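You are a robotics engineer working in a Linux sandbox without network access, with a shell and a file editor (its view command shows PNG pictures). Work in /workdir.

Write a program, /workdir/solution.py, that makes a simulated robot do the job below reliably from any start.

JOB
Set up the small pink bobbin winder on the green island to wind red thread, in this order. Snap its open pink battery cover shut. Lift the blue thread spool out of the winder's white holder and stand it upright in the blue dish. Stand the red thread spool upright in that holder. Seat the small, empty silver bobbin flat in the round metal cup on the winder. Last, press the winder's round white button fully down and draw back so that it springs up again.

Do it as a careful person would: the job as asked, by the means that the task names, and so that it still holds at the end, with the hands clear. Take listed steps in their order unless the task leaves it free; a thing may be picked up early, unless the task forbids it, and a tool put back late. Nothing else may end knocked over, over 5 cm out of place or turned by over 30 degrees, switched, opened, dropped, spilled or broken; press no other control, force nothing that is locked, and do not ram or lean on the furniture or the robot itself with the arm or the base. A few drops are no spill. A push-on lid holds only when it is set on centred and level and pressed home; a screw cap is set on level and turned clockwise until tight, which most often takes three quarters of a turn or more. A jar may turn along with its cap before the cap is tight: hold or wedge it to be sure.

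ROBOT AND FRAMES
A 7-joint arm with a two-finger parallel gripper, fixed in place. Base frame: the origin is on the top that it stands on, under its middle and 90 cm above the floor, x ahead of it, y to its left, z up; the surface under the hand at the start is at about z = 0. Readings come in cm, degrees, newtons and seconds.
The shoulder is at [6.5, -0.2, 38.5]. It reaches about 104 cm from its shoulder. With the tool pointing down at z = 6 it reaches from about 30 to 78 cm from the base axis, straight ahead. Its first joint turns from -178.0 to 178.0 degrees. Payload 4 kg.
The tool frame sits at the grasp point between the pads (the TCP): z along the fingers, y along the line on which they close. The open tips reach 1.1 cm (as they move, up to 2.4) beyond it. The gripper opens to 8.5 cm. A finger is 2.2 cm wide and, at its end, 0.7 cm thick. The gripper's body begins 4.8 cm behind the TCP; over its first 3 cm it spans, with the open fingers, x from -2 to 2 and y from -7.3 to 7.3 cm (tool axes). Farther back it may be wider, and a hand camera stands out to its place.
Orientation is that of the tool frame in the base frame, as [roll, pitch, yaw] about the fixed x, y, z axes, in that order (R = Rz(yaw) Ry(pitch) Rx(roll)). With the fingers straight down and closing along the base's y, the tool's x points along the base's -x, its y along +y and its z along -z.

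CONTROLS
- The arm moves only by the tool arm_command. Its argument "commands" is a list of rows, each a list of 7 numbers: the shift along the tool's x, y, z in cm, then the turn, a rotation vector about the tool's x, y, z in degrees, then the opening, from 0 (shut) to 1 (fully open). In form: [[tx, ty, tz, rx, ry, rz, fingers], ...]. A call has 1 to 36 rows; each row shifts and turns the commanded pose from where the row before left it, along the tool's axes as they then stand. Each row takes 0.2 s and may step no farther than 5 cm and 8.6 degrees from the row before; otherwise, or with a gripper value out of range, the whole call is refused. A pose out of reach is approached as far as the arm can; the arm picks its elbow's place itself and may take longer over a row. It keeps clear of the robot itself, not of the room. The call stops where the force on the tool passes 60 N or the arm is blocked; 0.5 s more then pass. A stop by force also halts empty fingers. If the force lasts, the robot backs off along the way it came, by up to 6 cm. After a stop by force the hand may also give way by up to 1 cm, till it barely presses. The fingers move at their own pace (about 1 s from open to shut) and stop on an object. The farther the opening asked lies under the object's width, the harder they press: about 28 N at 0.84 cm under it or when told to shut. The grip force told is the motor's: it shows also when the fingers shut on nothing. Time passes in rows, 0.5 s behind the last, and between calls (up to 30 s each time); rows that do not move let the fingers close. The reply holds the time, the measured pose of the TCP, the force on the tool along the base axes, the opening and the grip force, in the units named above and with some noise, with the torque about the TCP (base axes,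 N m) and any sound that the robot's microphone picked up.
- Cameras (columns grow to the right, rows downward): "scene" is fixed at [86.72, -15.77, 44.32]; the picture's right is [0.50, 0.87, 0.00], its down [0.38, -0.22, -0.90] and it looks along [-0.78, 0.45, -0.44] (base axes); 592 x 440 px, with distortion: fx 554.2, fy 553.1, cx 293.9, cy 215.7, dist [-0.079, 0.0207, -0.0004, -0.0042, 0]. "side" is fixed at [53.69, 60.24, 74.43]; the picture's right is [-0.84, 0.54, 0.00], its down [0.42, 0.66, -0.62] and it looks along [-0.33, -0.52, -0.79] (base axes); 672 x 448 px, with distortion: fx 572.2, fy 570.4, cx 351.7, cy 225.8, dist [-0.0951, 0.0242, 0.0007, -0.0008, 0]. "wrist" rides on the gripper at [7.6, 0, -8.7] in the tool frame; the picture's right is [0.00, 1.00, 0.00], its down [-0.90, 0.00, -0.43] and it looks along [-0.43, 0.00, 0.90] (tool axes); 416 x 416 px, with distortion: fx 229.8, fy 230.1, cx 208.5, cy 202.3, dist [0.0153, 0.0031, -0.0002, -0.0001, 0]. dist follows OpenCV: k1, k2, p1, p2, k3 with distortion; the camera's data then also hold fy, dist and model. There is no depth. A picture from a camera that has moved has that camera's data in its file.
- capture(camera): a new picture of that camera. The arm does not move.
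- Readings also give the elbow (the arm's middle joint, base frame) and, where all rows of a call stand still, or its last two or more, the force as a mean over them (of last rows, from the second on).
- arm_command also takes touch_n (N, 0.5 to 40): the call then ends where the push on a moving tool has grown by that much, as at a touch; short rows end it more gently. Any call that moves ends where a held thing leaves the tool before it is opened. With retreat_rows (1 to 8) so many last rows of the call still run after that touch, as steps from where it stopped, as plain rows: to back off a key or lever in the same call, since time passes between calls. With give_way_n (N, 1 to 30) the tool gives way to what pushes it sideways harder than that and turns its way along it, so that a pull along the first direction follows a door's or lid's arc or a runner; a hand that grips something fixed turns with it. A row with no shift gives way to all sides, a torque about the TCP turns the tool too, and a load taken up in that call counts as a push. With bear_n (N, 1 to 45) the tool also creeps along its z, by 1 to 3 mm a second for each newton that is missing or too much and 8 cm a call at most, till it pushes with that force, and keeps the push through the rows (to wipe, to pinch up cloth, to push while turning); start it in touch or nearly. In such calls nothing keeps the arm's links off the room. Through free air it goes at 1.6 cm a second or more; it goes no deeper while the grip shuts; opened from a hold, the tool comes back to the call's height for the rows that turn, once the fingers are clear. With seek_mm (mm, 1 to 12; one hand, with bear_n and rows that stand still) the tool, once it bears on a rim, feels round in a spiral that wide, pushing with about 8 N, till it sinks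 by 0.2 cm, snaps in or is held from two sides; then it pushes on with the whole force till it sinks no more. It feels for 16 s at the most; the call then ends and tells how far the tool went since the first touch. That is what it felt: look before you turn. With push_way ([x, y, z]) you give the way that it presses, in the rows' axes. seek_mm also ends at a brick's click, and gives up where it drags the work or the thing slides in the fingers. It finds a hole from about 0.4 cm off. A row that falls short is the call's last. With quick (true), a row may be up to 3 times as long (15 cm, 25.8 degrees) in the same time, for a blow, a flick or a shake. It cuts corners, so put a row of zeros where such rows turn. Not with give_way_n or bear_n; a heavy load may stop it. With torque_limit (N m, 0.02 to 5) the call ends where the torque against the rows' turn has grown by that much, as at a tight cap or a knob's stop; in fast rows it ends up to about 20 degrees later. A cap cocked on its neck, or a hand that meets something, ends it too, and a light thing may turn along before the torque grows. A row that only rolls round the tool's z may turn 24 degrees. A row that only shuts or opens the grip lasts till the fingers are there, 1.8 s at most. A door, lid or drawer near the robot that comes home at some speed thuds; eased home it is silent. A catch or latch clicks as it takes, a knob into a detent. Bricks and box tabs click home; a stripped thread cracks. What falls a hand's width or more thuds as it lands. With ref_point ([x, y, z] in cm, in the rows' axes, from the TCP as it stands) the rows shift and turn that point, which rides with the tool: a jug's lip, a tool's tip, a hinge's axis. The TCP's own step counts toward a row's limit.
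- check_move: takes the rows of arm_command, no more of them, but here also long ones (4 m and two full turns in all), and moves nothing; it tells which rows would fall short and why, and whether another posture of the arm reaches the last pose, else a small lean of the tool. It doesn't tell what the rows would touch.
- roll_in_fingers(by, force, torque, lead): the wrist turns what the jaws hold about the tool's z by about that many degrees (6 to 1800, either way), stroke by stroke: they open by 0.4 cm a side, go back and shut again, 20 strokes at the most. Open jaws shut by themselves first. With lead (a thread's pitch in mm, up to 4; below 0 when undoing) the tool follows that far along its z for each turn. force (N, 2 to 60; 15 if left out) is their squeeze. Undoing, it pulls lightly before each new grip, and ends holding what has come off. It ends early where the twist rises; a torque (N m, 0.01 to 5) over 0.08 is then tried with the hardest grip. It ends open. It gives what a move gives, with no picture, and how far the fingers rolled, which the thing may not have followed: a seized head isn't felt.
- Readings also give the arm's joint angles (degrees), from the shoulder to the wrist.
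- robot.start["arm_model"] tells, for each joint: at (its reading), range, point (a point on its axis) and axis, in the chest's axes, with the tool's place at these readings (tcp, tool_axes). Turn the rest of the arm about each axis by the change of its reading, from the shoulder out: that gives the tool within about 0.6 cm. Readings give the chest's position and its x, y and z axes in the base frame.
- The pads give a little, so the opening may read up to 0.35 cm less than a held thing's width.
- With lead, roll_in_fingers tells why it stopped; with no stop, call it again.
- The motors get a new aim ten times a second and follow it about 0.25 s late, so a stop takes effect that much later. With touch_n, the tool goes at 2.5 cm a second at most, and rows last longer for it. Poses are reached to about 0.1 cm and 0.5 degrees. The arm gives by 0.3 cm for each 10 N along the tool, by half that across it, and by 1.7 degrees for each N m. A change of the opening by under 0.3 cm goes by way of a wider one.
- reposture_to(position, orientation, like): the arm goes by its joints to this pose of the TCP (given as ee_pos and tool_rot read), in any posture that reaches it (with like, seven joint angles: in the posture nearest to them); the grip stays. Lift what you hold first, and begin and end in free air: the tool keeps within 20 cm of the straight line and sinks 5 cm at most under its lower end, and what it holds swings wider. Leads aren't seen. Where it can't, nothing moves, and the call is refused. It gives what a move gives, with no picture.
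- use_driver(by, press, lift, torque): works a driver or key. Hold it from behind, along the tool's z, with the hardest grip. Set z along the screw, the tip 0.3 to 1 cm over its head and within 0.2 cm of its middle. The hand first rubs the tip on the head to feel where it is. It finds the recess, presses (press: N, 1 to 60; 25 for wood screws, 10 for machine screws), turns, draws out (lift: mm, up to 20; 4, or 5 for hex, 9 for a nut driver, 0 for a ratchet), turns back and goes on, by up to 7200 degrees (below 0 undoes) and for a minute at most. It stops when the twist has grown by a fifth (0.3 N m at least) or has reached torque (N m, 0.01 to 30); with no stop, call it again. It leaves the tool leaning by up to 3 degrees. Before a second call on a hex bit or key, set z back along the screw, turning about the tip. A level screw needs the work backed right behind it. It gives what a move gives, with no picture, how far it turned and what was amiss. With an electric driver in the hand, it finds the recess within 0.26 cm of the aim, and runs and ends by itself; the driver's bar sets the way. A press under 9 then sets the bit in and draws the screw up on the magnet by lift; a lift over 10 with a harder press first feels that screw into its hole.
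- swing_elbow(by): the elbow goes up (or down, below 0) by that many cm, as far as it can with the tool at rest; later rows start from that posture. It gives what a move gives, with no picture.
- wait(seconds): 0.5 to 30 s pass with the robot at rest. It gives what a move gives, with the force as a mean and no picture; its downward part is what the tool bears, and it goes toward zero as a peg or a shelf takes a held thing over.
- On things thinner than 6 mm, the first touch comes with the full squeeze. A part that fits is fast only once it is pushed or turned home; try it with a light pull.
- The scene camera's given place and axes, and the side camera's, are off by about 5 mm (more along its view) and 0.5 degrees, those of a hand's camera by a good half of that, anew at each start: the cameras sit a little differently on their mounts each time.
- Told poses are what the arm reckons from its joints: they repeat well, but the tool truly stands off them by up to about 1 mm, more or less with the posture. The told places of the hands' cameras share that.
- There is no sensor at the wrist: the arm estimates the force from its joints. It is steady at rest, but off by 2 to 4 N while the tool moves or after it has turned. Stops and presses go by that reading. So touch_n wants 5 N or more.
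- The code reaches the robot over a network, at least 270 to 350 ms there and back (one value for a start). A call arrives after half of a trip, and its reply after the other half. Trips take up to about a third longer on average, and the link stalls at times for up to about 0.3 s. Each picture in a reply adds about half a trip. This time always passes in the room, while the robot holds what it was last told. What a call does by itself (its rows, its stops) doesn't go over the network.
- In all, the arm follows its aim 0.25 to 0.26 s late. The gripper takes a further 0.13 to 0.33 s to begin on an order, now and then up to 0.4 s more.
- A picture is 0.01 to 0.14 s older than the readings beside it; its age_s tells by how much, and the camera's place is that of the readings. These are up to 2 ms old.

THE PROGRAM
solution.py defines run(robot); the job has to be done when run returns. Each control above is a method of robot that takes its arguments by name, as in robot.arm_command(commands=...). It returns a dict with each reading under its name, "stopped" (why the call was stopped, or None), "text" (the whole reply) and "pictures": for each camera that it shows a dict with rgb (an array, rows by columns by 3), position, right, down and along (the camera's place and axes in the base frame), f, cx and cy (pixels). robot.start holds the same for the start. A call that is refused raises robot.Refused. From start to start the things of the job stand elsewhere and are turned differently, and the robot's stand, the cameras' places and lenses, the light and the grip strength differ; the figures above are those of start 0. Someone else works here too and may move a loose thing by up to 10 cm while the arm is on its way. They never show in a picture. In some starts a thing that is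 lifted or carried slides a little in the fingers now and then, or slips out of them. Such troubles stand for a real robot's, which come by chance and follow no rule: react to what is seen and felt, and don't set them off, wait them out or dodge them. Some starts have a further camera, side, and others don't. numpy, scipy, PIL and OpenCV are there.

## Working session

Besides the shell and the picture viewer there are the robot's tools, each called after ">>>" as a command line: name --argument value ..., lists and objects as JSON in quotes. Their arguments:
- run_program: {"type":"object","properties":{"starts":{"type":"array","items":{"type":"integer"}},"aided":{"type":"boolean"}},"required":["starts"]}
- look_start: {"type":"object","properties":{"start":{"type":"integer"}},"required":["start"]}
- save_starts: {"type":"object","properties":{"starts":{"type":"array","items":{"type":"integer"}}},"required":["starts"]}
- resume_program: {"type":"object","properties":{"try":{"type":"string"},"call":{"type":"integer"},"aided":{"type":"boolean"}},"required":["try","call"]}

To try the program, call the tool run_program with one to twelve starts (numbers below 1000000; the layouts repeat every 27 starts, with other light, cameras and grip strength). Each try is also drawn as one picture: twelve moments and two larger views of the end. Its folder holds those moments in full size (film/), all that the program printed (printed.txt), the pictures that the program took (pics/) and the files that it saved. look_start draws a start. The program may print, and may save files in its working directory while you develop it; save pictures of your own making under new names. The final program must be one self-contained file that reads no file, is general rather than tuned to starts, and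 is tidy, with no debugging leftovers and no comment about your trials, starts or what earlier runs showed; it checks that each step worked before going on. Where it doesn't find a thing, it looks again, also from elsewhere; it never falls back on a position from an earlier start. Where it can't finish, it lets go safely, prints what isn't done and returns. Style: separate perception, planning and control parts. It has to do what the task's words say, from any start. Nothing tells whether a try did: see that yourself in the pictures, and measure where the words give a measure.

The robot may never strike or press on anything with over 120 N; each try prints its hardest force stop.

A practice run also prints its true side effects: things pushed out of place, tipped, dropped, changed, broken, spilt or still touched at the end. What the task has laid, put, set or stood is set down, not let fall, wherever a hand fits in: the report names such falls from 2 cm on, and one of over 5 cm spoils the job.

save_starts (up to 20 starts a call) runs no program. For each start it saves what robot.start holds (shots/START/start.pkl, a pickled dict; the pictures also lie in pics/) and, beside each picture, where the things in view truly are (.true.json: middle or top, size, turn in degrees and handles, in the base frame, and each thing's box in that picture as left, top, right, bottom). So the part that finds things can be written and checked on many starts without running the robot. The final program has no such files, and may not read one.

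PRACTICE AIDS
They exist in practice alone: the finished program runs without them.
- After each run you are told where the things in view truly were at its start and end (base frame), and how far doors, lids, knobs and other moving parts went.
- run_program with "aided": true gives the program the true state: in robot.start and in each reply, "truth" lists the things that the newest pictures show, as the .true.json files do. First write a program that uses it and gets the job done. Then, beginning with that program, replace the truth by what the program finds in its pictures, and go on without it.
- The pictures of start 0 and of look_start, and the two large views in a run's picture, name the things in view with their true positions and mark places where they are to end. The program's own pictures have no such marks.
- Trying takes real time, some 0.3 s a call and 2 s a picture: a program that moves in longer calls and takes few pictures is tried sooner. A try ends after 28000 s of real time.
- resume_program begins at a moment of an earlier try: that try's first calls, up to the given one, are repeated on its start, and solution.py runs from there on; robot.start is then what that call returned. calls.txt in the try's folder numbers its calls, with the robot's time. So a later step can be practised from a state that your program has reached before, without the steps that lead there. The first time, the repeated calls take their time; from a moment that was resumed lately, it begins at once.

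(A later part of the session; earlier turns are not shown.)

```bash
def grasp_options(part, pose):
    """Ways to take a part: any side if it stands, else across its axis and so that it can be righted."""
    if tilt_of(pose) < 10:
        ways = [(pose, yaw, lean, 0.25 * lean) for lean in (0.0, 10.0, 20.0) for yaw in range(0, 360, 15)]
    elif tilt_of(pose) <= 60:
        ways = [(pose, bearing(pose.axis) + turn, 0.0, 0.0) for turn in (0, 180)]
    else:
        ends = [pose._replace(axis=sign * pose.axis) for sign in (1, -1)]
        ways = [(end, bearing(end.axis) + 180, lean, cost) for end in ends
                for lean, cost in ((MOST_LEAN - part.topple, 0.0), (0.0, 9.0))]
    return [Option(grasp_at(part, end, yaw, lean), cost) for end, yaw, lean, cost in ways]


def facing_away(pose, yaw):
    """A lying part's pose with its axis toward the end that a hand with this yaw will turn up."""
    return pose._replace(axis=-pose.axis) if tilt_of(pose) > 60 and pose.axis @ heading(yaw) > 0 else pose


def held_in(tool, pose):
    """A part's pose in the tool frame once the pads have centred it."""
    position, rotation = tool
    level = np.array([1.0, 0.0, 1.0])
    return Pose(rotation.inv().apply(pose.centre - position) * level, unit(rotation.inv().apply(pose.axis) * level))


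def upright_lean(held):
    """The lean at which a held part is upright."""
    return float(np.degrees(np.arctan2(-held.axis[0], -held.axis[2])))


def placing(part, held, point, yaw, lean=None):
    """The hand that sets a held part down on a point: upright, unless a lean is given."""
    hand = Hand(np.zeros(3), yaw, upright_lean(held) if lean is None else lean)
    pose = from_tool(tool_of(hand), held)
    return hand._replace(position=point - at_height(pose.centre, body_of(part, pose)[:, 2].min()))


def aside_options(space, part, held, current):
    """Ways to put a held part on open table nearby: on its end if the hand can lean that far."""
    lean = upright_lean(held)
    lean = min(lean, MOST_LEAN) if lean < MOST_LEAN + 100 - part.topple else current.lean
    options = []
    for spot in space.floor[::3, ::3].reshape(-1, 3):
        if apart(spot, current.position) < 25 and 32 < apart(spot, (0, 0)) < 65:
            room = space.lookup('anything', spot)
            if room > 2.5:
                options.append((0.1 * apart(spot, current.position) - min(room, 9.0), spot))
    return [Option(placing(part, held, spot, yaw, lean), cost)
            for cost, spot in sorted(options, key=lambda option: option[0])[:12] for yaw in range(0, 360, 30)]


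'''
s=s.replace("LOOK_HEIGHT = 28.0\n","LOOK_HEIGHT = 29.0\nNEAR_HEIGHT = 14.5              # clears the winder and all that is on it\nMOST_LEAN = 40.0\n")
open('src/p3_planning.py','w').write(s)

s=open('src/p4_control.py').read()
s=s.replace('''        self.hand = Hand(self.position, self.reply['tool_rot'][2], 0.0)
        self.aim = self.tool
''','''        self.hand = Hand(self.position, bearing(self.position - SHOULDER) + self.reply['joint angles'][6], 0.0)
        self.take_pose_as_it_is()
''')
a=s.index("    def centre_on"); b=s.index("    def open_to")
s=s[:a]+'''    def centre_on(self, point):
        """Takes out the last bit of level error between the measured TCP and a point."""
        for slack in (0.04, 0.07):
            if apart(point, self.position) > slack:
                self.shift(at_height(point - self.position, 0), step=0.5)

'''+s[b:]
a=s.index("    def take_up_posture"); b=s.index("    def look(self):\n        picture")
s=s[:a]+'''    def take_up_posture(self, point):
        """Goes over a point with the elbow out to the left, where it can stay low."""
        self.follow([Hand(at_height(self.position, max(self.position[2], 33.0)), self.hand.yaw, 0.0)])
        direction = bearing(point - SHOULDER)
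        hand = Hand(at_height(point, 31.0), direction - 90, 0.0)
        try:
            self.note(self.robot.reposture_to(
                position=[float(x) for x in hand.position], orientation=[180.0, 0.0, wrap(hand.yaw)],
                like=[direction + 45, 65.0, 75.0, 100.0, -60.0, 80.0, -30.0]))
        except self.robot.Refused:
            return False
        self.hand = hand
        self.take_pose_as_it_is()
        self.keep_elbow_low()
        return True

    def keep_elbow_low(self):
        """Things may hang over the table, and the forearm has to pass over what stands on it."""
        height = self.reply['elbow'][2]
        if not 42 < height < 62:
            self.note(self.robot.swing_elbow(by=float(54 - height)))
            self.take_pose_as_it_is()

'''+s[b:]
a=s.index("class Job:")
s=s[:a]+'''class Job:
    """The steps of the job. Each checks its outcome and can be begun again after a setback."""
    TRIES = 8

    def __init__(self, robot):
        self.robot = robot
        self.arm = Arm(robot)
        self.space = Space()
        self.postured = False
        self.views = []                 # the latest pictures of the wrist camera
        self.winder = self.yaw = None   # the winder, and the hand's yaw for working on it
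        self.dish = self.over_dish = None
        self.part = self.held = None    # the part in the hand, and its pose in the tool frame
        self.on_winder = {}             # poses of parts that are to be taken off the winder
        self.last_place = {}
        self.fallen = set()

    def carry_out(self, step):
        for _ in range(self.TRIES):
            try:
                return step()
            except Setback as why:
                print(f'Setback: {why}.')
                self.back_off()
        raise Failure('it went wrong too often')

    # ---- Moving and looking.

    def check_hold(self):
        if self.held is not None and self.arm.opening < 2 * self.part.radius - 0.6:
            self.lose_part()

    def lose_part(self):
        self.held = None
        self.fallen.add(self.part)
        self.last_place[self.part] = at_height(self.arm.position, 0)
        raise Setback(f'the {self.part.name} slipped out of the fingers')

    def move(self, hands, **how):
        arrived = self.arm.follow(hands, **how)
        self.check_hold()
        if not arrived:
            raise Setback(f"the arm didn't get where it was sent ({self.arm.reply['stopped'] or 'out of reach'})")

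    def rise_to(self, height):
        if self.arm.position[2] < height - 0.3:
            self.move([self.arm.hand._replace(position=at_height(self.arm.hand.position, height))], step=1.5)

    def back_off(self):
        """Goes straight up with whatever is held, and lets things come to rest."""
        if self.held is None and self.arm.grip == 0 and self.arm.opening > 0.5:
            self.arm.open_to(self.arm.opening + 1.0)
        self.arm.shift(max(NEAR_HEIGHT - self.arm.position[2], 0.0) * UP, step=1.5, rest=6)
        self.views = []

    def travel(self, goal):
        points = hand_points(self.arm.opening)
        if self.held is not None:
            points = np.vstack([points, body_of(self.part, self.held)])
        hands = plan_travel(self.space, self.arm.hand, goal, points)
        legs = int(max(goal.yaw - self.arm.hand.yaw, 0) / 90) + 1
        for leg in np.array_split(np.arange(len(hands)), legs):
            self.move([hands[i] for i in leg])
            self.arm.keep_elbow_low()
        if apart(self.arm.hand.position, goal.position) > 0.3:
            self.move([goal])

    def first_in_reach(self, hands):
        for hand in hands[:30]:
            height = max(self.arm.position[2], hand.position[2], NEAR_HEIGHT)
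            if self.arm.reaches(route(self.arm.hand, hand, height) + [hand]):
                return hand
        raise OutOfReach('no pose for this is in reach')

    def posts(self, view):
        return [] if self.held is None or view.tool is None else [post_of(self.part, from_tool(view.tool, self.held))]

    def look(self):
        view = self.arm.look()
        self.views = self.views[-4:] + [view]
        return view

    def map_room(self, view, *free):
        """Adds a view to the map. The bodies given are not to count as being in the way."""
        low = [(body, 0) for body in free]
        if self.winder is not None:
            low.append((np.array([self.winder.at(*c) for c in corners((-5, 5), (-8, 8), (0, 5))]), 9))
        if self.dish is not None:
            low.append((dish_body(self.dish), 6))
        self.space.carve(view, low)

    def look_from_above(self, place, earlier=()):
        self.postured = self.postured or self.arm.take_up_posture(place)
        if self.held is None and self.arm.opening < FULL_OPENING - 0.5:
            self.rise_to(LOOK_HEIGHT)
            self.arm.open_to(FULL_OPENING)
        self.travel(self.first_in_reach(plan_looks(self.space, place, self.arm.hand, earlier, self.held is not None)))
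        view = self.look()
        self.map_room(view)
        return view

    def fixed_views(self):
        views = [View(self.robot.capture(camera=name)['pictures'][name])
                 for name in self.robot.start['pictures'] if name != 'wrist']
        for view in views:
            self.space.note_table(view)
        return views

    def seek(self, name, sightings_in, last_place=None, enough=0.5):
        """Follows the best leads, then sweeps the table, till the wrist camera shows a thing well."""
        def worth(lead):
            return lead.score * 0.45 ** sum(apart(lead.place, place) < 6 for place, _ in looks)

        looks = []
        leads = [] if last_place is None else [Sighting(0.6, last_place, None)]
        leads += [lead for view in self.views for lead in sightings_in(view)]
        for count in range(20):
            if count in (0, 2, 6, 12):
                leads += [lead for view in self.fixed_views() for lead in sightings_in(view)]
            lead = max(leads, key=worth, default=None)
            promising = lead is not None and worth(lead) > 0.2
            place = lead.place if promising else next_unsearched(self.space, [place for place, _ in looks])
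            if place is None:
                break
            try:
                view = self.look_from_above(place, [camera for near, camera in looks if apart(near, place) < 10])
            except OutOfReach:
                looks += [(place, place)] * 3
                continue
            looks.append((place, view.position))
            found = sightings_in(view)
            if found and found[0].score > enough and apart(found[0].place, place) < 12:
                return found[0].thing, view
            leads += found
        raise Failure(f'the {name} was not found')

    def roomiest(self, options, points, place, views, free=(), above=-np.inf):
        """The best of the options for the hand; looks from further sides while the room is in doubt."""
        least = min(option.cost for option in options)
        while True:
            for view in views:
                self.map_room(view, *free)
            ranked = rank_by_room(self.space, options, points, self.arm.hand, above)
            plain = any(ranked[0][0].lean == option.hand.lean for option in options if option.cost == least)
            if len(views) >= 4 or plain and ranked[0][1] >= 1.5:
                return self.first_in_reach([hand for hand, _ in ranked])
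            views.append(self.look_from_above(place, [view.position for view in views]))

    # ---- The winder.

    def survey(self):
        """Finds the winder, and by it how the wrist camera sits on its mount."""
        winder, high = self.seek('winder', winder_sightings)
        self.yaw = min((wrist_yaw(winder.yaw + side, winder.centre)[0] for side in (-90, 90)),
                       key=lambda yaw: abs(yaw - bearing(winder.centre - SHOULDER) + 60))
        views = [high]
        turn = 85 if self.arm.hand.yaw > self.yaw else -85
        for yaw in (self.yaw + turn, self.yaw - turn, self.yaw):
            self.move([Hand(at_height(winder.centre, NEAR_HEIGHT) - 3 * heading(yaw), yaw, 0.0)], rest=3)
            views.append(self.look())
        winder, mount, support = calibrate(views, winder)
        if support < 0.6:
            raise Setback("the winder doesn't look as it should")
        self.winder, self.arm.mount = winder, mount
        self.on_winder[BLUE_SPOOL] = standing(BLUE_SPOOL, winder.holder)
        self.space.forget_all_but_table()
        self.views = [view.remounted(mount).mask_fingers() for view in views]
        for view in self.views:
            self.map_room(view)

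    def over_winder(self, u, v, z=NEAR_HEIGHT):
        return Hand(self.winder.at(u, v, z), self.yaw, 0.0)

    def track_winder(self, view):
        """Brings the winder's place up to date; looks for it anew if it has been moved."""
        winder, support = refit_winder(view, self.winder, self.posts(view))
        if support > 0.45:
            self.winder = winder
            return
        self.back_off()
        self.winder, _ = self.seek('winder', winder_sightings, self.winder.centre, 0.4)
        raise Setback("the winder wasn't where it had been")

    def shut_cover(self):
        tip = tip_reach(0)
        self.travel(self.over_winder(0.1, -1.3))
        self.track_winder(self.look())
        self.arm.open_to(0)
        self.move([self.over_winder(0.1, -1.3), self.over_winder(0.1, -1.3, 7.3 + tip)], step=1.2, touch=10)
        self.move([self.over_winder(Winder.HINGE_U - 0.7 + 2 * np.sin(a), -1.3, 5.45 + tip + 2 * np.cos(a))
                   for a in np.radians(np.linspace(0, 80, 7))], step=0.3, rest=0)
        clicked = 'click' in self.arm.sounds
        self.move([self.over_winder(3.0, Winder.COVER_V, Winder.COVER_TOP + 1.2 + tip)], step=1.0, rest=0)
        self.arm.shift(-2.1 * UP, step=0.1, touch=12)
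        home = clicked or 'click' in self.arm.sounds or self.arm.position[2] - tip < Winder.COVER_TOP + 0.05
        self.rise_to(NEAR_HEIGHT)
        self.arm.open_to(FULL_OPENING)
        self.move([self.over_winder(5.5, -1.5)])
        if not (home and cover_looks_shut(self.look(), self.winder)):
            raise Setback("the cover didn't snap shut")

    def press_button(self):
        """One press starts the winder and lights its lamp; a second would stop it again."""
        self.travel(Hand(at_height(self.winder.button, NEAR_HEIGHT), self.yaw, 0.0))
        self.track_winder(self.look())
        self.arm.open_to(0)
        above = Hand(self.winder.button + (tip_reach(0) + 0.8) * UP, self.yaw, 0.0)
        self.move([above], step=1.2, touch=10)
        self.arm.centre_on(above.position)
        self.arm.shift(-2.3 * UP, step=0.1, touch=25)
        clicked = 'click' in self.arm.sounds
        self.rise_to(NEAR_HEIGHT)
        self.arm.open_to(FULL_OPENING)
        self.move([Hand(at_height(self.winder.lamp, NEAR_HEIGHT), self.yaw, 0.0)])
        lit = lamp_is_lit(self.look(), self.winder)
        print('button', clicked, lit)
        if not (clicked or lit):
            raise Setback("the button didn't go down")

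    # ---- Picking up.

    def pick_up(self, part):
        """Leaves the part in the hand, held so that the hand can stand it upright."""
        if self.held is None:
            if part in self.on_winder:
                pose = self.on_winder.pop(part)
                self.fallen.add(part)
                hand = self.grasp_on_winder(part, pose)
            else:
                pose, hand = self.find_grasp(part)
            self.last_place[part] = pose.centre
            self.grip(part, facing_away(pose, hand.yaw), hand)
        self.check_grip()

    def grasp_on_winder(self, part, pose):
        if tilt_of(pose) < 10:
            return grasp_at(part, pose, self.yaw, 0.0)
        ranked = rank_by_room(self.space, grasp_options(part, pose), hand_points(5.0), self.arm.hand, 10.0)
        return self.first_in_reach([hand for hand, _ in ranked])

    def find_grasp(self, part):
        def sightings_in(view):
            return part_sightings(view, part, self.winder, self.dish, part in self.fallen)

        self.space.forget_loose_things()
        pose, view = self.seek(part.name, sightings_in, self.last_place.get(part), 0.35 if part in self.fallen else 0.5)
        self.last_place[part] = pose.centre
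        views = [view, self.look_from_above(pose.centre, [view.position])]
        if part in self.fallen:
            pose, support = locate_part(views, part, pose.centre, 3.0)
            print('located', pose, support)
            if support < 0.4:
                raise Setback(f"the {part.name} can't be made out")
        if self.winder.covers(pose.centre):
            return pose, self.grasp_on_winder(part, pose)
        options, above = grasp_options(part, pose), -np.inf
        if self.dish is not None and apart(pose.centre, self.dish) < DISH_RADIUS:
            options, above = [option for option in options if option.hand.lean == 0], 7.5
        points = hand_points(2 * part.radius + FINGER_ROOM)
        return pose, self.roomiest(options, points, pose.centre, views, [body_of(part, pose, 0.3)], above)

    def grip(self, part, pose, hand):
        width = 2 * part.radius
        self.travel(raised(hand, 8.0 if hand.position[2] < 6 else 6.0))
        self.arm.open_to(width + FINGER_ROOM)
        sighting = follow_part(self.look(), part, pose)
        print('hover', part.name, round(sighting.score, 2), (sighting.place - pose.centre).round(2), round(hand.yaw), hand.lean)
        if sighting.score < 0.3:
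            raise Setback(f"the {part.name} isn't where it was")
        hand = grasp_at(part, sighting.thing, hand.yaw, hand.lean)
        self.move([raised(hand, self.arm.position[2] - hand.position[2]), hand], step=1.0, touch=8)
        pose, support = fit_part([self.look()], part, sighting.thing, (0.3, 0.01, 0.1))
        print('pre', round(support, 2), (pose.centre - sighting.place).round(2))
        if support < 0.45:
            raise Setback(f"the {part.name} isn't between the fingers")
        self.arm.centre_on(grasp_at(part, pose, hand.yaw, hand.lean).position)
        self.arm.open_to(0)
        if abs(self.arm.opening - width) > 0.45:
            self.fallen.add(part)
            raise Setback(f"the fingers didn't close on the {part.name}")
        self.part, self.held = part, held_in(self.arm.tool, pose)
        self.rise_to(self.arm.position[2] + max(9.3 - body_of(part, pose)[:, 2].min(), 2.0))

    def check_grip(self):
        """A new picture. Notes a part that has slid, and takes it anew if it has swung too far."""
        view = self.look()
        held, support = fit_held(view, self.part, self.held)
        print('held', round(support, 2), (held.centre - self.held.centre).round(2), round(upright_lean(held), 1))
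        if support > 0.45:
            self.held = held
        if abs(upright_lean(self.held)) > 25:
            self.put_aside()
            raise Setback(f'the {self.part.name} has to be taken anew')
        return view

    # ---- Setting down.

    def lower_till_touch(self, most):
        """Tells whether the held part, or the hand, came down on something."""
        touched = not self.arm.shift(-most * UP, step=0.12, touch=5)
        self.check_hold()
        return touched

    def release(self):
        self.held = None
        self.last_place[self.part] = self.arm.position
        self.arm.open_to(2 * self.part.radius + 1.5)
        self.rise_to(NEAR_HEIGHT)

    def put_aside(self):
        """Puts the held part down on open table."""
        self.rise_to(NEAR_HEIGHT)
        options = aside_options(self.space, self.part, self.held, self.arm.hand)
        ranked = rank_by_room(self.space, options, hand_points(5.0), self.arm.hand, 0.0)
        hand = self.first_in_reach([hand for hand, _ in ranked])
        self.travel(raised(hand, 6.0))
        self.move([raised(hand, 1.5)], step=1.0, touch=8)
        self.lower_till_touch(3.0)
        self.fallen.add(self.part)
        self.release()

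    def seat(self, seat_of, rim):
        """Lowers the held part into a seat of the winder, feeling round if it lands on the rim."""
        def just_above():
            return placing(self.part, self.held, at_height(seat_of(self.winder), rim + 0.7), self.yaw)

        self.travel(placing(self.part, self.held, at_height(seat_of(self.winder), 9.3), self.yaw))
        self.track_winder(self.check_grip())
        for offset in ((0, 0), (0, 0), (0.2, 0), (-0.2, 0), (0, 0.2), (0, -0.2)):
            self.move([just_above()], step=1.0, touch=8)
            self.track_winder(self.check_grip())
            if abs(just_above().lean - self.arm.hand.lean) > 1.5:
                self.move([just_above()], step=0.5)
            self.arm.centre_on(just_above().position + (*offset, 0))
            floor = seat_of(self.winder)[2]
            self.lower_till_touch(rim + 0.7 - floor + 0.9)
            foot = foot_of(self.part, from_tool(self.arm.tool, self.held))
            print(self.part.name, 'stopped', (foot - seat_of(self.winder)).round(2))
            if foot[2] - floor < 0.55 * (rim - floor):
                return self.release()
        self.put_aside()
        raise Setback(f"the {self.part.name} didn't go into its seat")

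    def check_seat(self, part, seat):
        """Looks from two sides whether a part stands straight and all the way down in its seat."""
        self.arm.open_to(FULL_OPENING)
        views = []
        for yaw in (self.yaw, self.yaw - 90):
            self.move([Hand(at_height(seat, NEAR_HEIGHT) + heading(yaw), yaw, 0.0)])
            views.append(self.look())
        expected = standing(part, seat)
        for attempt in (lambda: fit_part(views, part, expected, (0.3, 0.3, 10.0)),
                        lambda: locate_part(views, part, expected.centre, 2.0)):
            pose, support = attempt()
            print('seat', part.name, (pose.centre - expected.centre).round(2), round(tilt_of(pose), 1), round(support, 2))
            if support > 0.5 and tilt_of(pose) < 9 and apart(pose.centre, seat) < 0.5 and pose.centre[2] - expected.centre[2] < 0.22:
                return
        self.fallen.add(part)
        if support > 0.5:
            self.on_winder[part] = pose
        raise Setback(f"the {part.name} doesn't sit right")

    def red_spool_to_holder(self):
        self.pick_up(RED_SPOOL)
        self.seat(lambda winder: winder.holder, Winder.HOLDER_RIM)
        self.check_seat(RED_SPOOL, self.winder.holder)

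    def bobbin_to_cup(self):
        self.pick_up(BOBBIN)
        self.seat(lambda winder: winder.cup, Winder.CUP_RIM)
        self.check_seat(BOBBIN, self.winder.cup)

    def find_dish(self):
        """Finds the dish and a hand pose that has room to stand a spool in it."""
        self.space.forget_loose_things()
        self.dish, view = self.seek('dish', lambda view: dish_sightings(view, self.posts(view)), self.dish)
        spool = standing(BLUE_SPOOL, self.dish)
        options = [Option(grasp_at(BLUE_SPOOL, spool, yaw, 0.0), 0.0) for yaw in range(0, 360, 15)]
        hand = self.roomiest(options, hand_points(5.0), self.dish, [view], above=7.5)
        self.over_dish = hand._replace(position=at_height(self.dish, NEAR_HEIGHT))

    def track_dish(self, view):
        found = dish_sightings(view, self.posts(view))
        print('dish', [(round(s.score, 2), (s.place - self.dish).round(2)) for s in found])
        if not found or found[0].score < 0.3 or apart(found[0].place, self.dish) > 2:
            self.over_dish = None
            raise Setback("the dish isn't where it was")
        self.dish = found[0].thing

    def blue_spool_to_dish(self):
        def above_floor(height):
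            return placing(BLUE_SPOOL, self.held, self.dish + height * UP, self.over_dish.yaw)

        if self.over_dish is None:
            self.find_dish()
        self.pick_up(BLUE_SPOOL)
        self.travel(above_floor(8.9))
        for height in (4.2, 1.2):
            self.track_dish(self.check_grip())
            hand = above_floor(height)
            self.move([raised(hand, self.arm.position[2] - hand.position[2]), hand], step=1.0, touch=8)
        self.track_dish(self.look())
        self.lower_till_touch(2.5)
        foot = foot_of(BLUE_SPOOL, from_tool(self.arm.tool, self.held))
        print('blue stopped', (foot - self.dish).round(2))
        if foot[2] > DISH_FLOOR + 1.0:
            raise Setback('the blue spool came down on something')
        self.release()
        self.check_dish()

    def check_dish(self):
        view = self.look()
        self.fallen.add(BLUE_SPOOL)
        self.track_dish(view)
        sighting = follow_part(view, BLUE_SPOOL, standing(BLUE_SPOOL, self.dish), 3.0)
        print('in dish', round(sighting.score, 2), (sighting.place - self.dish).round(2))
        if sighting.score < 0.4:
            raise Setback("the blue spool doesn't stand in the dish")

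    def make_sure_of_dish(self):
        """Something that fell since may have knocked the blue spool over."""
        try:
            self.travel(self.over_dish)
            self.check_dish()
        except Setback:
            self.carry_out(self.blue_spool_to_dish)

    def withdraw(self):
        """Puts down what is still held and lifts the hand clear."""
        try:
            if self.held is not None:
                self.put_aside()
        except Setback:
            if self.held is not None:
                self.arm.shift(-self.arm.position[2] * UP, step=0.4, touch=5)
                self.arm.open_to(2 * self.part.radius + 1.5)
        self.arm.shift(max(24 - self.arm.position[2], 0.0) * UP, step=1.5)


def run(robot):
    job = Job(robot)
    steps = [('find the winder', job.survey),
             ('shut the battery cover', job.shut_cover),
             ('stand the blue spool in the dish', job.blue_spool_to_dish),
             ('stand the red spool in the holder', job.red_spool_to_holder),
             ('seat the bobbin in the cup', job.bobbin_to_cup),
             ('make sure that the blue spool still stands', job.make_sure_of_dish),
             ('press the button', job.press_button)]
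    try:
        while steps:
            job.carry_out(steps[0][1])
            steps.pop(0)
        print('The winder is set up.')
    except (Failure, robot.Refused) as why:
        print(f"Gave up, as {why}. Not done: {', '.join(name for name, _ in steps)}.")
    job.withdraw()
'''
s=s.replace('''class Failure(Exception):''','''class OutOfReach(Setback):
    """The arm can't get to any pose that would do."""


class Failure(Exception):''')
open('src/p4_control.py','w').write(s)
s=open('src/p3_planning.py').read()
s=s.replace("MOST_LEAN = 40.0\n","MOST_LEAN = 40.0\nFINGER_ROOM = 2.3               # how much wider than a part the fingers come down round it\n")
s=s.replace('''    def forget_loose_things(self):''','''    def forget_all_but_table(self):
        self.taken[:] = True
        self.maps = None

    def forget_loose_things(self):''')
open('src/p3_planning.py','w').write(s)
E
./build.sh; cd dev; python3 t12.py; sed -i 's/sight_part(L\[i0-1\]\[.v.\],part,at_height(v.tool\[0\],part.height\/2),0,False)/sight_part(L[i0-1]["v"],part,at_height(v.tool[0],part.height\/2),0,False)/' t9.py; python3 t9.py | grep -v "^   red" | cut -c1-170
```

```text
1546 solution.py
8 red spool [(0.89, 1.0, [34.0, 4.8]), (0.09, 0.36, [69.8, 19.6])]
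8 bobbin [(0.7, 0.95, [46.6, 10.8]), (0.4, 0.58, [61.4, -15.5]), (0.24, 0.43, [63.1, 0.3])]
30 red spool [(0.8, 0.91, [34.2, 4.8])]
30 bobbin [(0.94, 0.94, [46.7, 10.9]), (0.17, 0.37, [36.4, 8.7]), (0.17, 0.31, [8.0, 17.6])]
71 red spool [(0.76, 0.93, [34.0, 4.7])]
71 bobbin [(0.78, 0.96, [46.6, 10.9]), (0.48, 0.61, [61.7, -14.3]), (0.26, 0.43, [64.3, -2.7])]
76 red spool [(0.76, 0.94, [34.0, 4.9]), (0.15, 0.77, [65.0, 2.6])]
76 bobbin [(0.71, 0.93, [46.6, 10.9]), (0.66, 0.91, [30.6, -21.8]), (0.33, 0.5, [36.0, 0.9])]
80 red spool [(0.72, 0.87, [34.0, 4.7]), (0.0, 0.0, [64.4, 0.3])]
80 bobbin [(0.95, 0.95, [46.6, 10.9]), (0.18, 0.45, [13.6, 10.1]), (0.11, 0.27, [64.9, -2.5])]
83 red spool [(0.64, 0.75, [34.2, 4.8])]
83 bobbin [(0.81, 0.98, [46.7, 10.9]), (0.45, 0.61, [61.5, -15.0]), (0.13, 0.34, [72.5, -22.1])]
88 red spool [(0.92, 1.0, [34.0, 4.8])]
88 bobbin [(0.73, 0.85, [46.6, 10.9]), (0.2, 0.5, [10.1, 17.5]), (0.09, 0.15, [8.4, 21.7])]
2 [0.82] [ 1.8000e-01 -2.0000e-02  3.6032e+02] [ 0.14  0.05 -0.02 -0.09 -0.18 -0.06] 0.94 2.7
      [-0.12 -0.    2.34] 0.84 [ 0.01 -0.  ] -0.2 0.88 [-0.04 -0.  ] -0.1 0.82 [ 0.02 -0.  ] -0.1 0.85 
      [-0.06 -0.    2.36] 0.8 [-0.02 -0.  ] 0.2 1.0 [-0.03 -0.  ] 0.1 0.97 [-0.  0.] 0.1 1.0 
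5 [0.68] [2.0000e-02 7.0000e-02 3.5972e+02] [-0.26 -0.28  0.81  0.35 -0.1  -0.09] 0.92 2.6
      [-0.08 -0.    2.23] 0.9 [0.13 0.05] -0.1 0.91 [ 0. -0.] -0.3 0.89 [ 0.01 -0.  ] -0.2 0.91 
      [ 0.03 -0.    2.45] 0.92 [-0. -0.] -0.0 0.67 [-0.01 -0.  ] 0.2 0.78 [-0.02 -0.  ] 0.2 0.84 
6 [0.93] [-0.05 -0.02 -0.16] [0.25 0.08 0.14 0.04 0.36 0.18] 0.95 2.6
      [-0.07 -0.    2.18] 0.88 [ 0.09 -0.  ] -0.5 0.9 [-0. -0.] -0.4 0.89 [ 0.02 -0.  ] -0.4 0.91 
      [ 0.01 -0.    2.41] 0.8 [0.04 0.  ] 0.2 0.82 [-0.04 -0.  ] 0.2 0.82 [ 0.02 -0.  ] 0.2 0.81 
7 [0.86] [ 0.01  0.03 -0.13] [-0.1  -0.28 -0.31  0.33 -0.3  -0.16] 0.92 2.6
      [-0.14  0.    2.44] 0.89 [ 0.05 -0.  ] -0.5 0.94 [ 0.03 -0.  ] -0.2 0.91 [ 0.04 -0.  ] -0.2 0.94 
      [ 0.02 -0.    2.34] 0.86 [0.01 0.  ] 0.2 0.78 [0.01 0.  ] 0.3 1.0 [0.02 0.  ] 0.2 1.0 
10 [0.9] [ 3.0000e-02 -8.0000e-02  3.5998e+02] [ 0.09  0.54  0.41  0.15 -0.07 -0.02] 0.95 2.4
      [-0.04  0.    2.3 ] 0.94 [-0. -0.] -0.3 0.92 [-0.01 -0.  ] -0.3 0.89 [-0.02 -0.  ] -0.4 0.95 
      [ 0.1  -0.    2.44] 0.92 [-0.03 -0.  ] 0.1 0.91 [0.06 0.  ] 0.2 0.88 [0.07 0.  ] 0.2 0.9 
13 [0.93] [4.0000e-02 0.0000e+00 3.6014e+02] [-0.04 -0.21  0.17  0.13 -0.43 -0.21] 0.94 2.5
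      [-0.19 -0.    2.41] 0.87 [ 0.09 -0.  ] -0.4 0.95 [ 0.02 -0.  ] -0.2 0.89 [-0. -0.] -0.3 0.95 
      [-0.05  0.    2.41] 0.88 [ 0.01 -0.  ] 0.3 0.76 [-0.03 -0.  ] 0.3 0.76 [-0.05 -0.  ] 0.5 0.94 
```

```bash
cd /workdir; ls; wc -l src/*.py; cat build.sh; cat dev/tail.py; ls runs
```

```text
build.sh
dev
pics
runs
shots
solution.py
src
start0
   49 src/p0_head.py
   95 src/p1_shapes.py
  534 src/p2_perception.py
  256 src/p3_planning.py
  590 src/p4_control.py
 1524 total
#!/bin/bash
cd /workdir; cat src/p[0-9]*.py > solution.py
[ "$1" = final ] || cat dev/tail.py $2 >> solution.py
python3 -m pyflakes solution.py 2>/dev/null; python3 -c "import ast;ast.parse(open('solution.py').read())"; wc -l solution.py


# ---- development wrapper: records every call for offline replay
import pickle as _pickle, traceback as _tb, builtins as _b
_run = run
class _Rec:
    def __init__(s, robot): s._r = robot; s.start = robot.start; s.Refused = robot.Refused; s.log = []
    def __getattr__(s, name):
        def call(**kw):
            try: r = getattr(s._r, name)(**kw)
            except s._r.Refused as e:
                s.log.append((name, kw, str(e))); raise
            s.log.append((name, kw, dict(r))); return r
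        return call
_lines = []
def print(*a): _lines.append(f'[{len(_rec.log)}] ' + ' '.join(map(str, a)))
def run(robot):
    global _rec
    _rec = _Rec(robot)
    try: _run(_rec)
    except Exception: print(_tb.format_exc())
    _pickle.dump((dict(robot.start), _rec.log), open('rec.pkl', 'wb')); open('notes.txt', 'w').write('\n'.join(_lines) + '\n')
003_start0
004_start0
005_start10
005_start13
005_start2
005_start5
005_start6
005_start7
006_start4
007_start4
008_start1
008_start21
008_start4
009_start2
```

```bash
cd /workdir; cat src/p0_head.py src/p1_shapes.py
```

```text
"""Sets up the bobbin winder: cover shut, spools changed, bobbin seated, button pressed.

Lengths are in cm and angles in degrees, in the base frame unless said otherwise.
The file has four parts: the shapes of things, perception, planning and control.
"""
import copy
from collections import namedtuple
from functools import cached_property

import cv2
import numpy as np
from scipy import ndimage
from scipy.spatial.transform import Rotation

UP = np.array([0.0, 0.0, 1.0])


def unit(v):
    return v / (np.linalg.norm(v, axis=-1, keepdims=True) + 1e-9)


def wrap(angle):
    return (angle + 180.0) % 360.0 - 180.0


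def heading(yaw):
    return np.array([np.cos(np.radians(yaw)), np.sin(np.radians(yaw)), 0.0])


def bearing(v):
    return float(np.degrees(np.arctan2(v[1], v[0])))


def at_height(point, z):
    return np.array([point[0], point[1], z], float)


def apart(a, b):
    """Distance of two points as seen from above."""
    return float(np.hypot(a[0] - b[0], a[1] - b[1]))


def spokes(axis, count):
    """Evenly spread directions square to an axis."""
    first = unit(np.cross(axis, [0.6, 0.48, 0.64]))
    angles = np.linspace(0, 2 * np.pi, count, endpoint=False)[:, None]
    return np.cos(angles) * first + np.sin(angles) * np.cross(axis, first)


# ======================================================================== shapes

# Colour contrasts: weights on red, green and blue. ANY stands for a change of any kind.
LIGHT = np.array([1.0, 1.0, 1.0]) / 3
PINK = np.array([1.0, -2.0, 1.0]) / 1.5
RED = np.array([1.0, -0.5, -0.5])
BLUE = np.array([-0.5, -0.5, 1.0])
YELLOW = -BLUE
ANY = np.zeros(3)

# A loose round part. The pads pinch it so far up from its middle, and the tips reach past that
# point by bite. Turned up by topple degrees from lying, it comes to stand on its end.
Part = namedtuple('Part', 'name radius height thread pinch bite topple')
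BLUE_SPOOL = Part('blue spool', 1.43, 5.0, 'blue', 1.0, 1.15, 90.0)
RED_SPOOL = BLUE_SPOOL._replace(name='red spool', thread='red')
BOBBIN = Part('bobbin', 1.0, 1.2, None, 0.3, 0.35, 65.0)

# Where a part is: its middle and the way its axis points.
Pose = namedtuple('Pose', 'centre axis')

DISH_RADIUS, DISH_HEIGHT, DISH_FLOOR = 5.85, 3.6, 0.4
SHOULDER = np.array([6.5, 0.0, 38.5])
FULL_OPENING = 8.5


def standing(part, foot):
    return Pose(foot + UP * part.height / 2, UP)


def foot_of(part, pose):
    return pose.centre - pose.axis * part.height / 2


def body_of(part, pose, margin=0.0):
    """The corners of a convex body round a part."""
    rim = (part.radius + margin) * spokes(pose.axis, 16)
    return np.vstack([pose.centre + side * (part.height / 2 + margin) * pose.axis + rim for side in (-1, 1)])


def from_tool(tool, pose):
    position, rotation = tool
    return Pose(position + rotation.apply(pose.centre), rotation.apply(pose.axis))


def tilt_of(pose):
    return float(np.degrees(np.arccos(np.clip(abs(pose.axis[2]), 0, 1))))


class Winder:
    """The winder's layout: u runs across it toward the cover, v along it toward the cup."""
    HALF_U, HALF_V, TOP, ROUNDING = 4.5, 7.5, 3.6, 0.7
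    HOLDER_RIM, CUP_RIM = 5.1, 4.6
    HINGE_U, COVER_V, COVER_TOP = 1.4, -3.0, 5.4
    BUTTON_TRAVEL = 0.3

    def __init__(self, x, y, yaw):
        self.pose = np.array([x, y, yaw], float)
        self.yaw = float(yaw)
        self.centre = np.array([x, y, 0.0])
        self.u, self.v = heading(yaw), heading(yaw + 90)
        self.holder = self.at(-1.8, -4.5, self.TOP)
        self.cup = self.at(-1.8, 4.5, 4.1)
        self.button = self.at(2.4, 4.8, 4.1)
        self.lamp = self.at(2.6, 1.6, 3.65)

    def at(self, u, v, z):
        return self.centre + u * self.u + v * self.v + z * UP

    def covers(self, points, margin=0.0):
        d = np.asarray(points) - self.centre
        return (abs(d @ self.u) < self.HALF_U + margin) & (abs(d @ self.v) < self.HALF_V + margin)


def tip_reach(opening):
    """How far the finger tips stand out beyond the TCP; the fingers swing on links."""
    return float(np.sqrt(5.715 ** 2 - (opening / 2 - 0.6) ** 2) - 3.293)


def corners(xs, ys, zs):
    return np.array([[x, y, z] for x in xs for y in ys for z in zs], float)


def finger_hulls(opening):
    """Convex pieces of the fingers as the wrist camera sees them, in the tool frame."""
    tip, y = tip_reach(opening), opening / 2
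    one = [corners((-0.85, 0.85), (y, y + 0.75), (tip, tip - 3.9)),
           np.vstack([corners((-0.7, 0.7), (y + 0.5, y + 1.4), (tip - 0.5,)),
                      corners((-0.9, 0.9), (y + 0.5, y + 1.9), (tip - 3.9,))]),
           np.vstack([corners((-1.3, 1.3), (y + 0.05, y + 2.0), (tip - 4.2,)),
                      corners((-1.5, 1.5), (0.7 * y, y / 2 + 4.0), (-7.5,))]),
           np.vstack([corners((-1.1, 1.1), (y + 1.8, y + 3.8), (tip - 4.5,)),
                      corners((-1.1, 1.1), (2.0, y / 2 + 6.8), (-8.0,))])]
    return one + [hull * (1, -1, 1) for hull in one] + [corners((-3.0, 2.0), (-3, 3), (-6.2, -8.0))]
```

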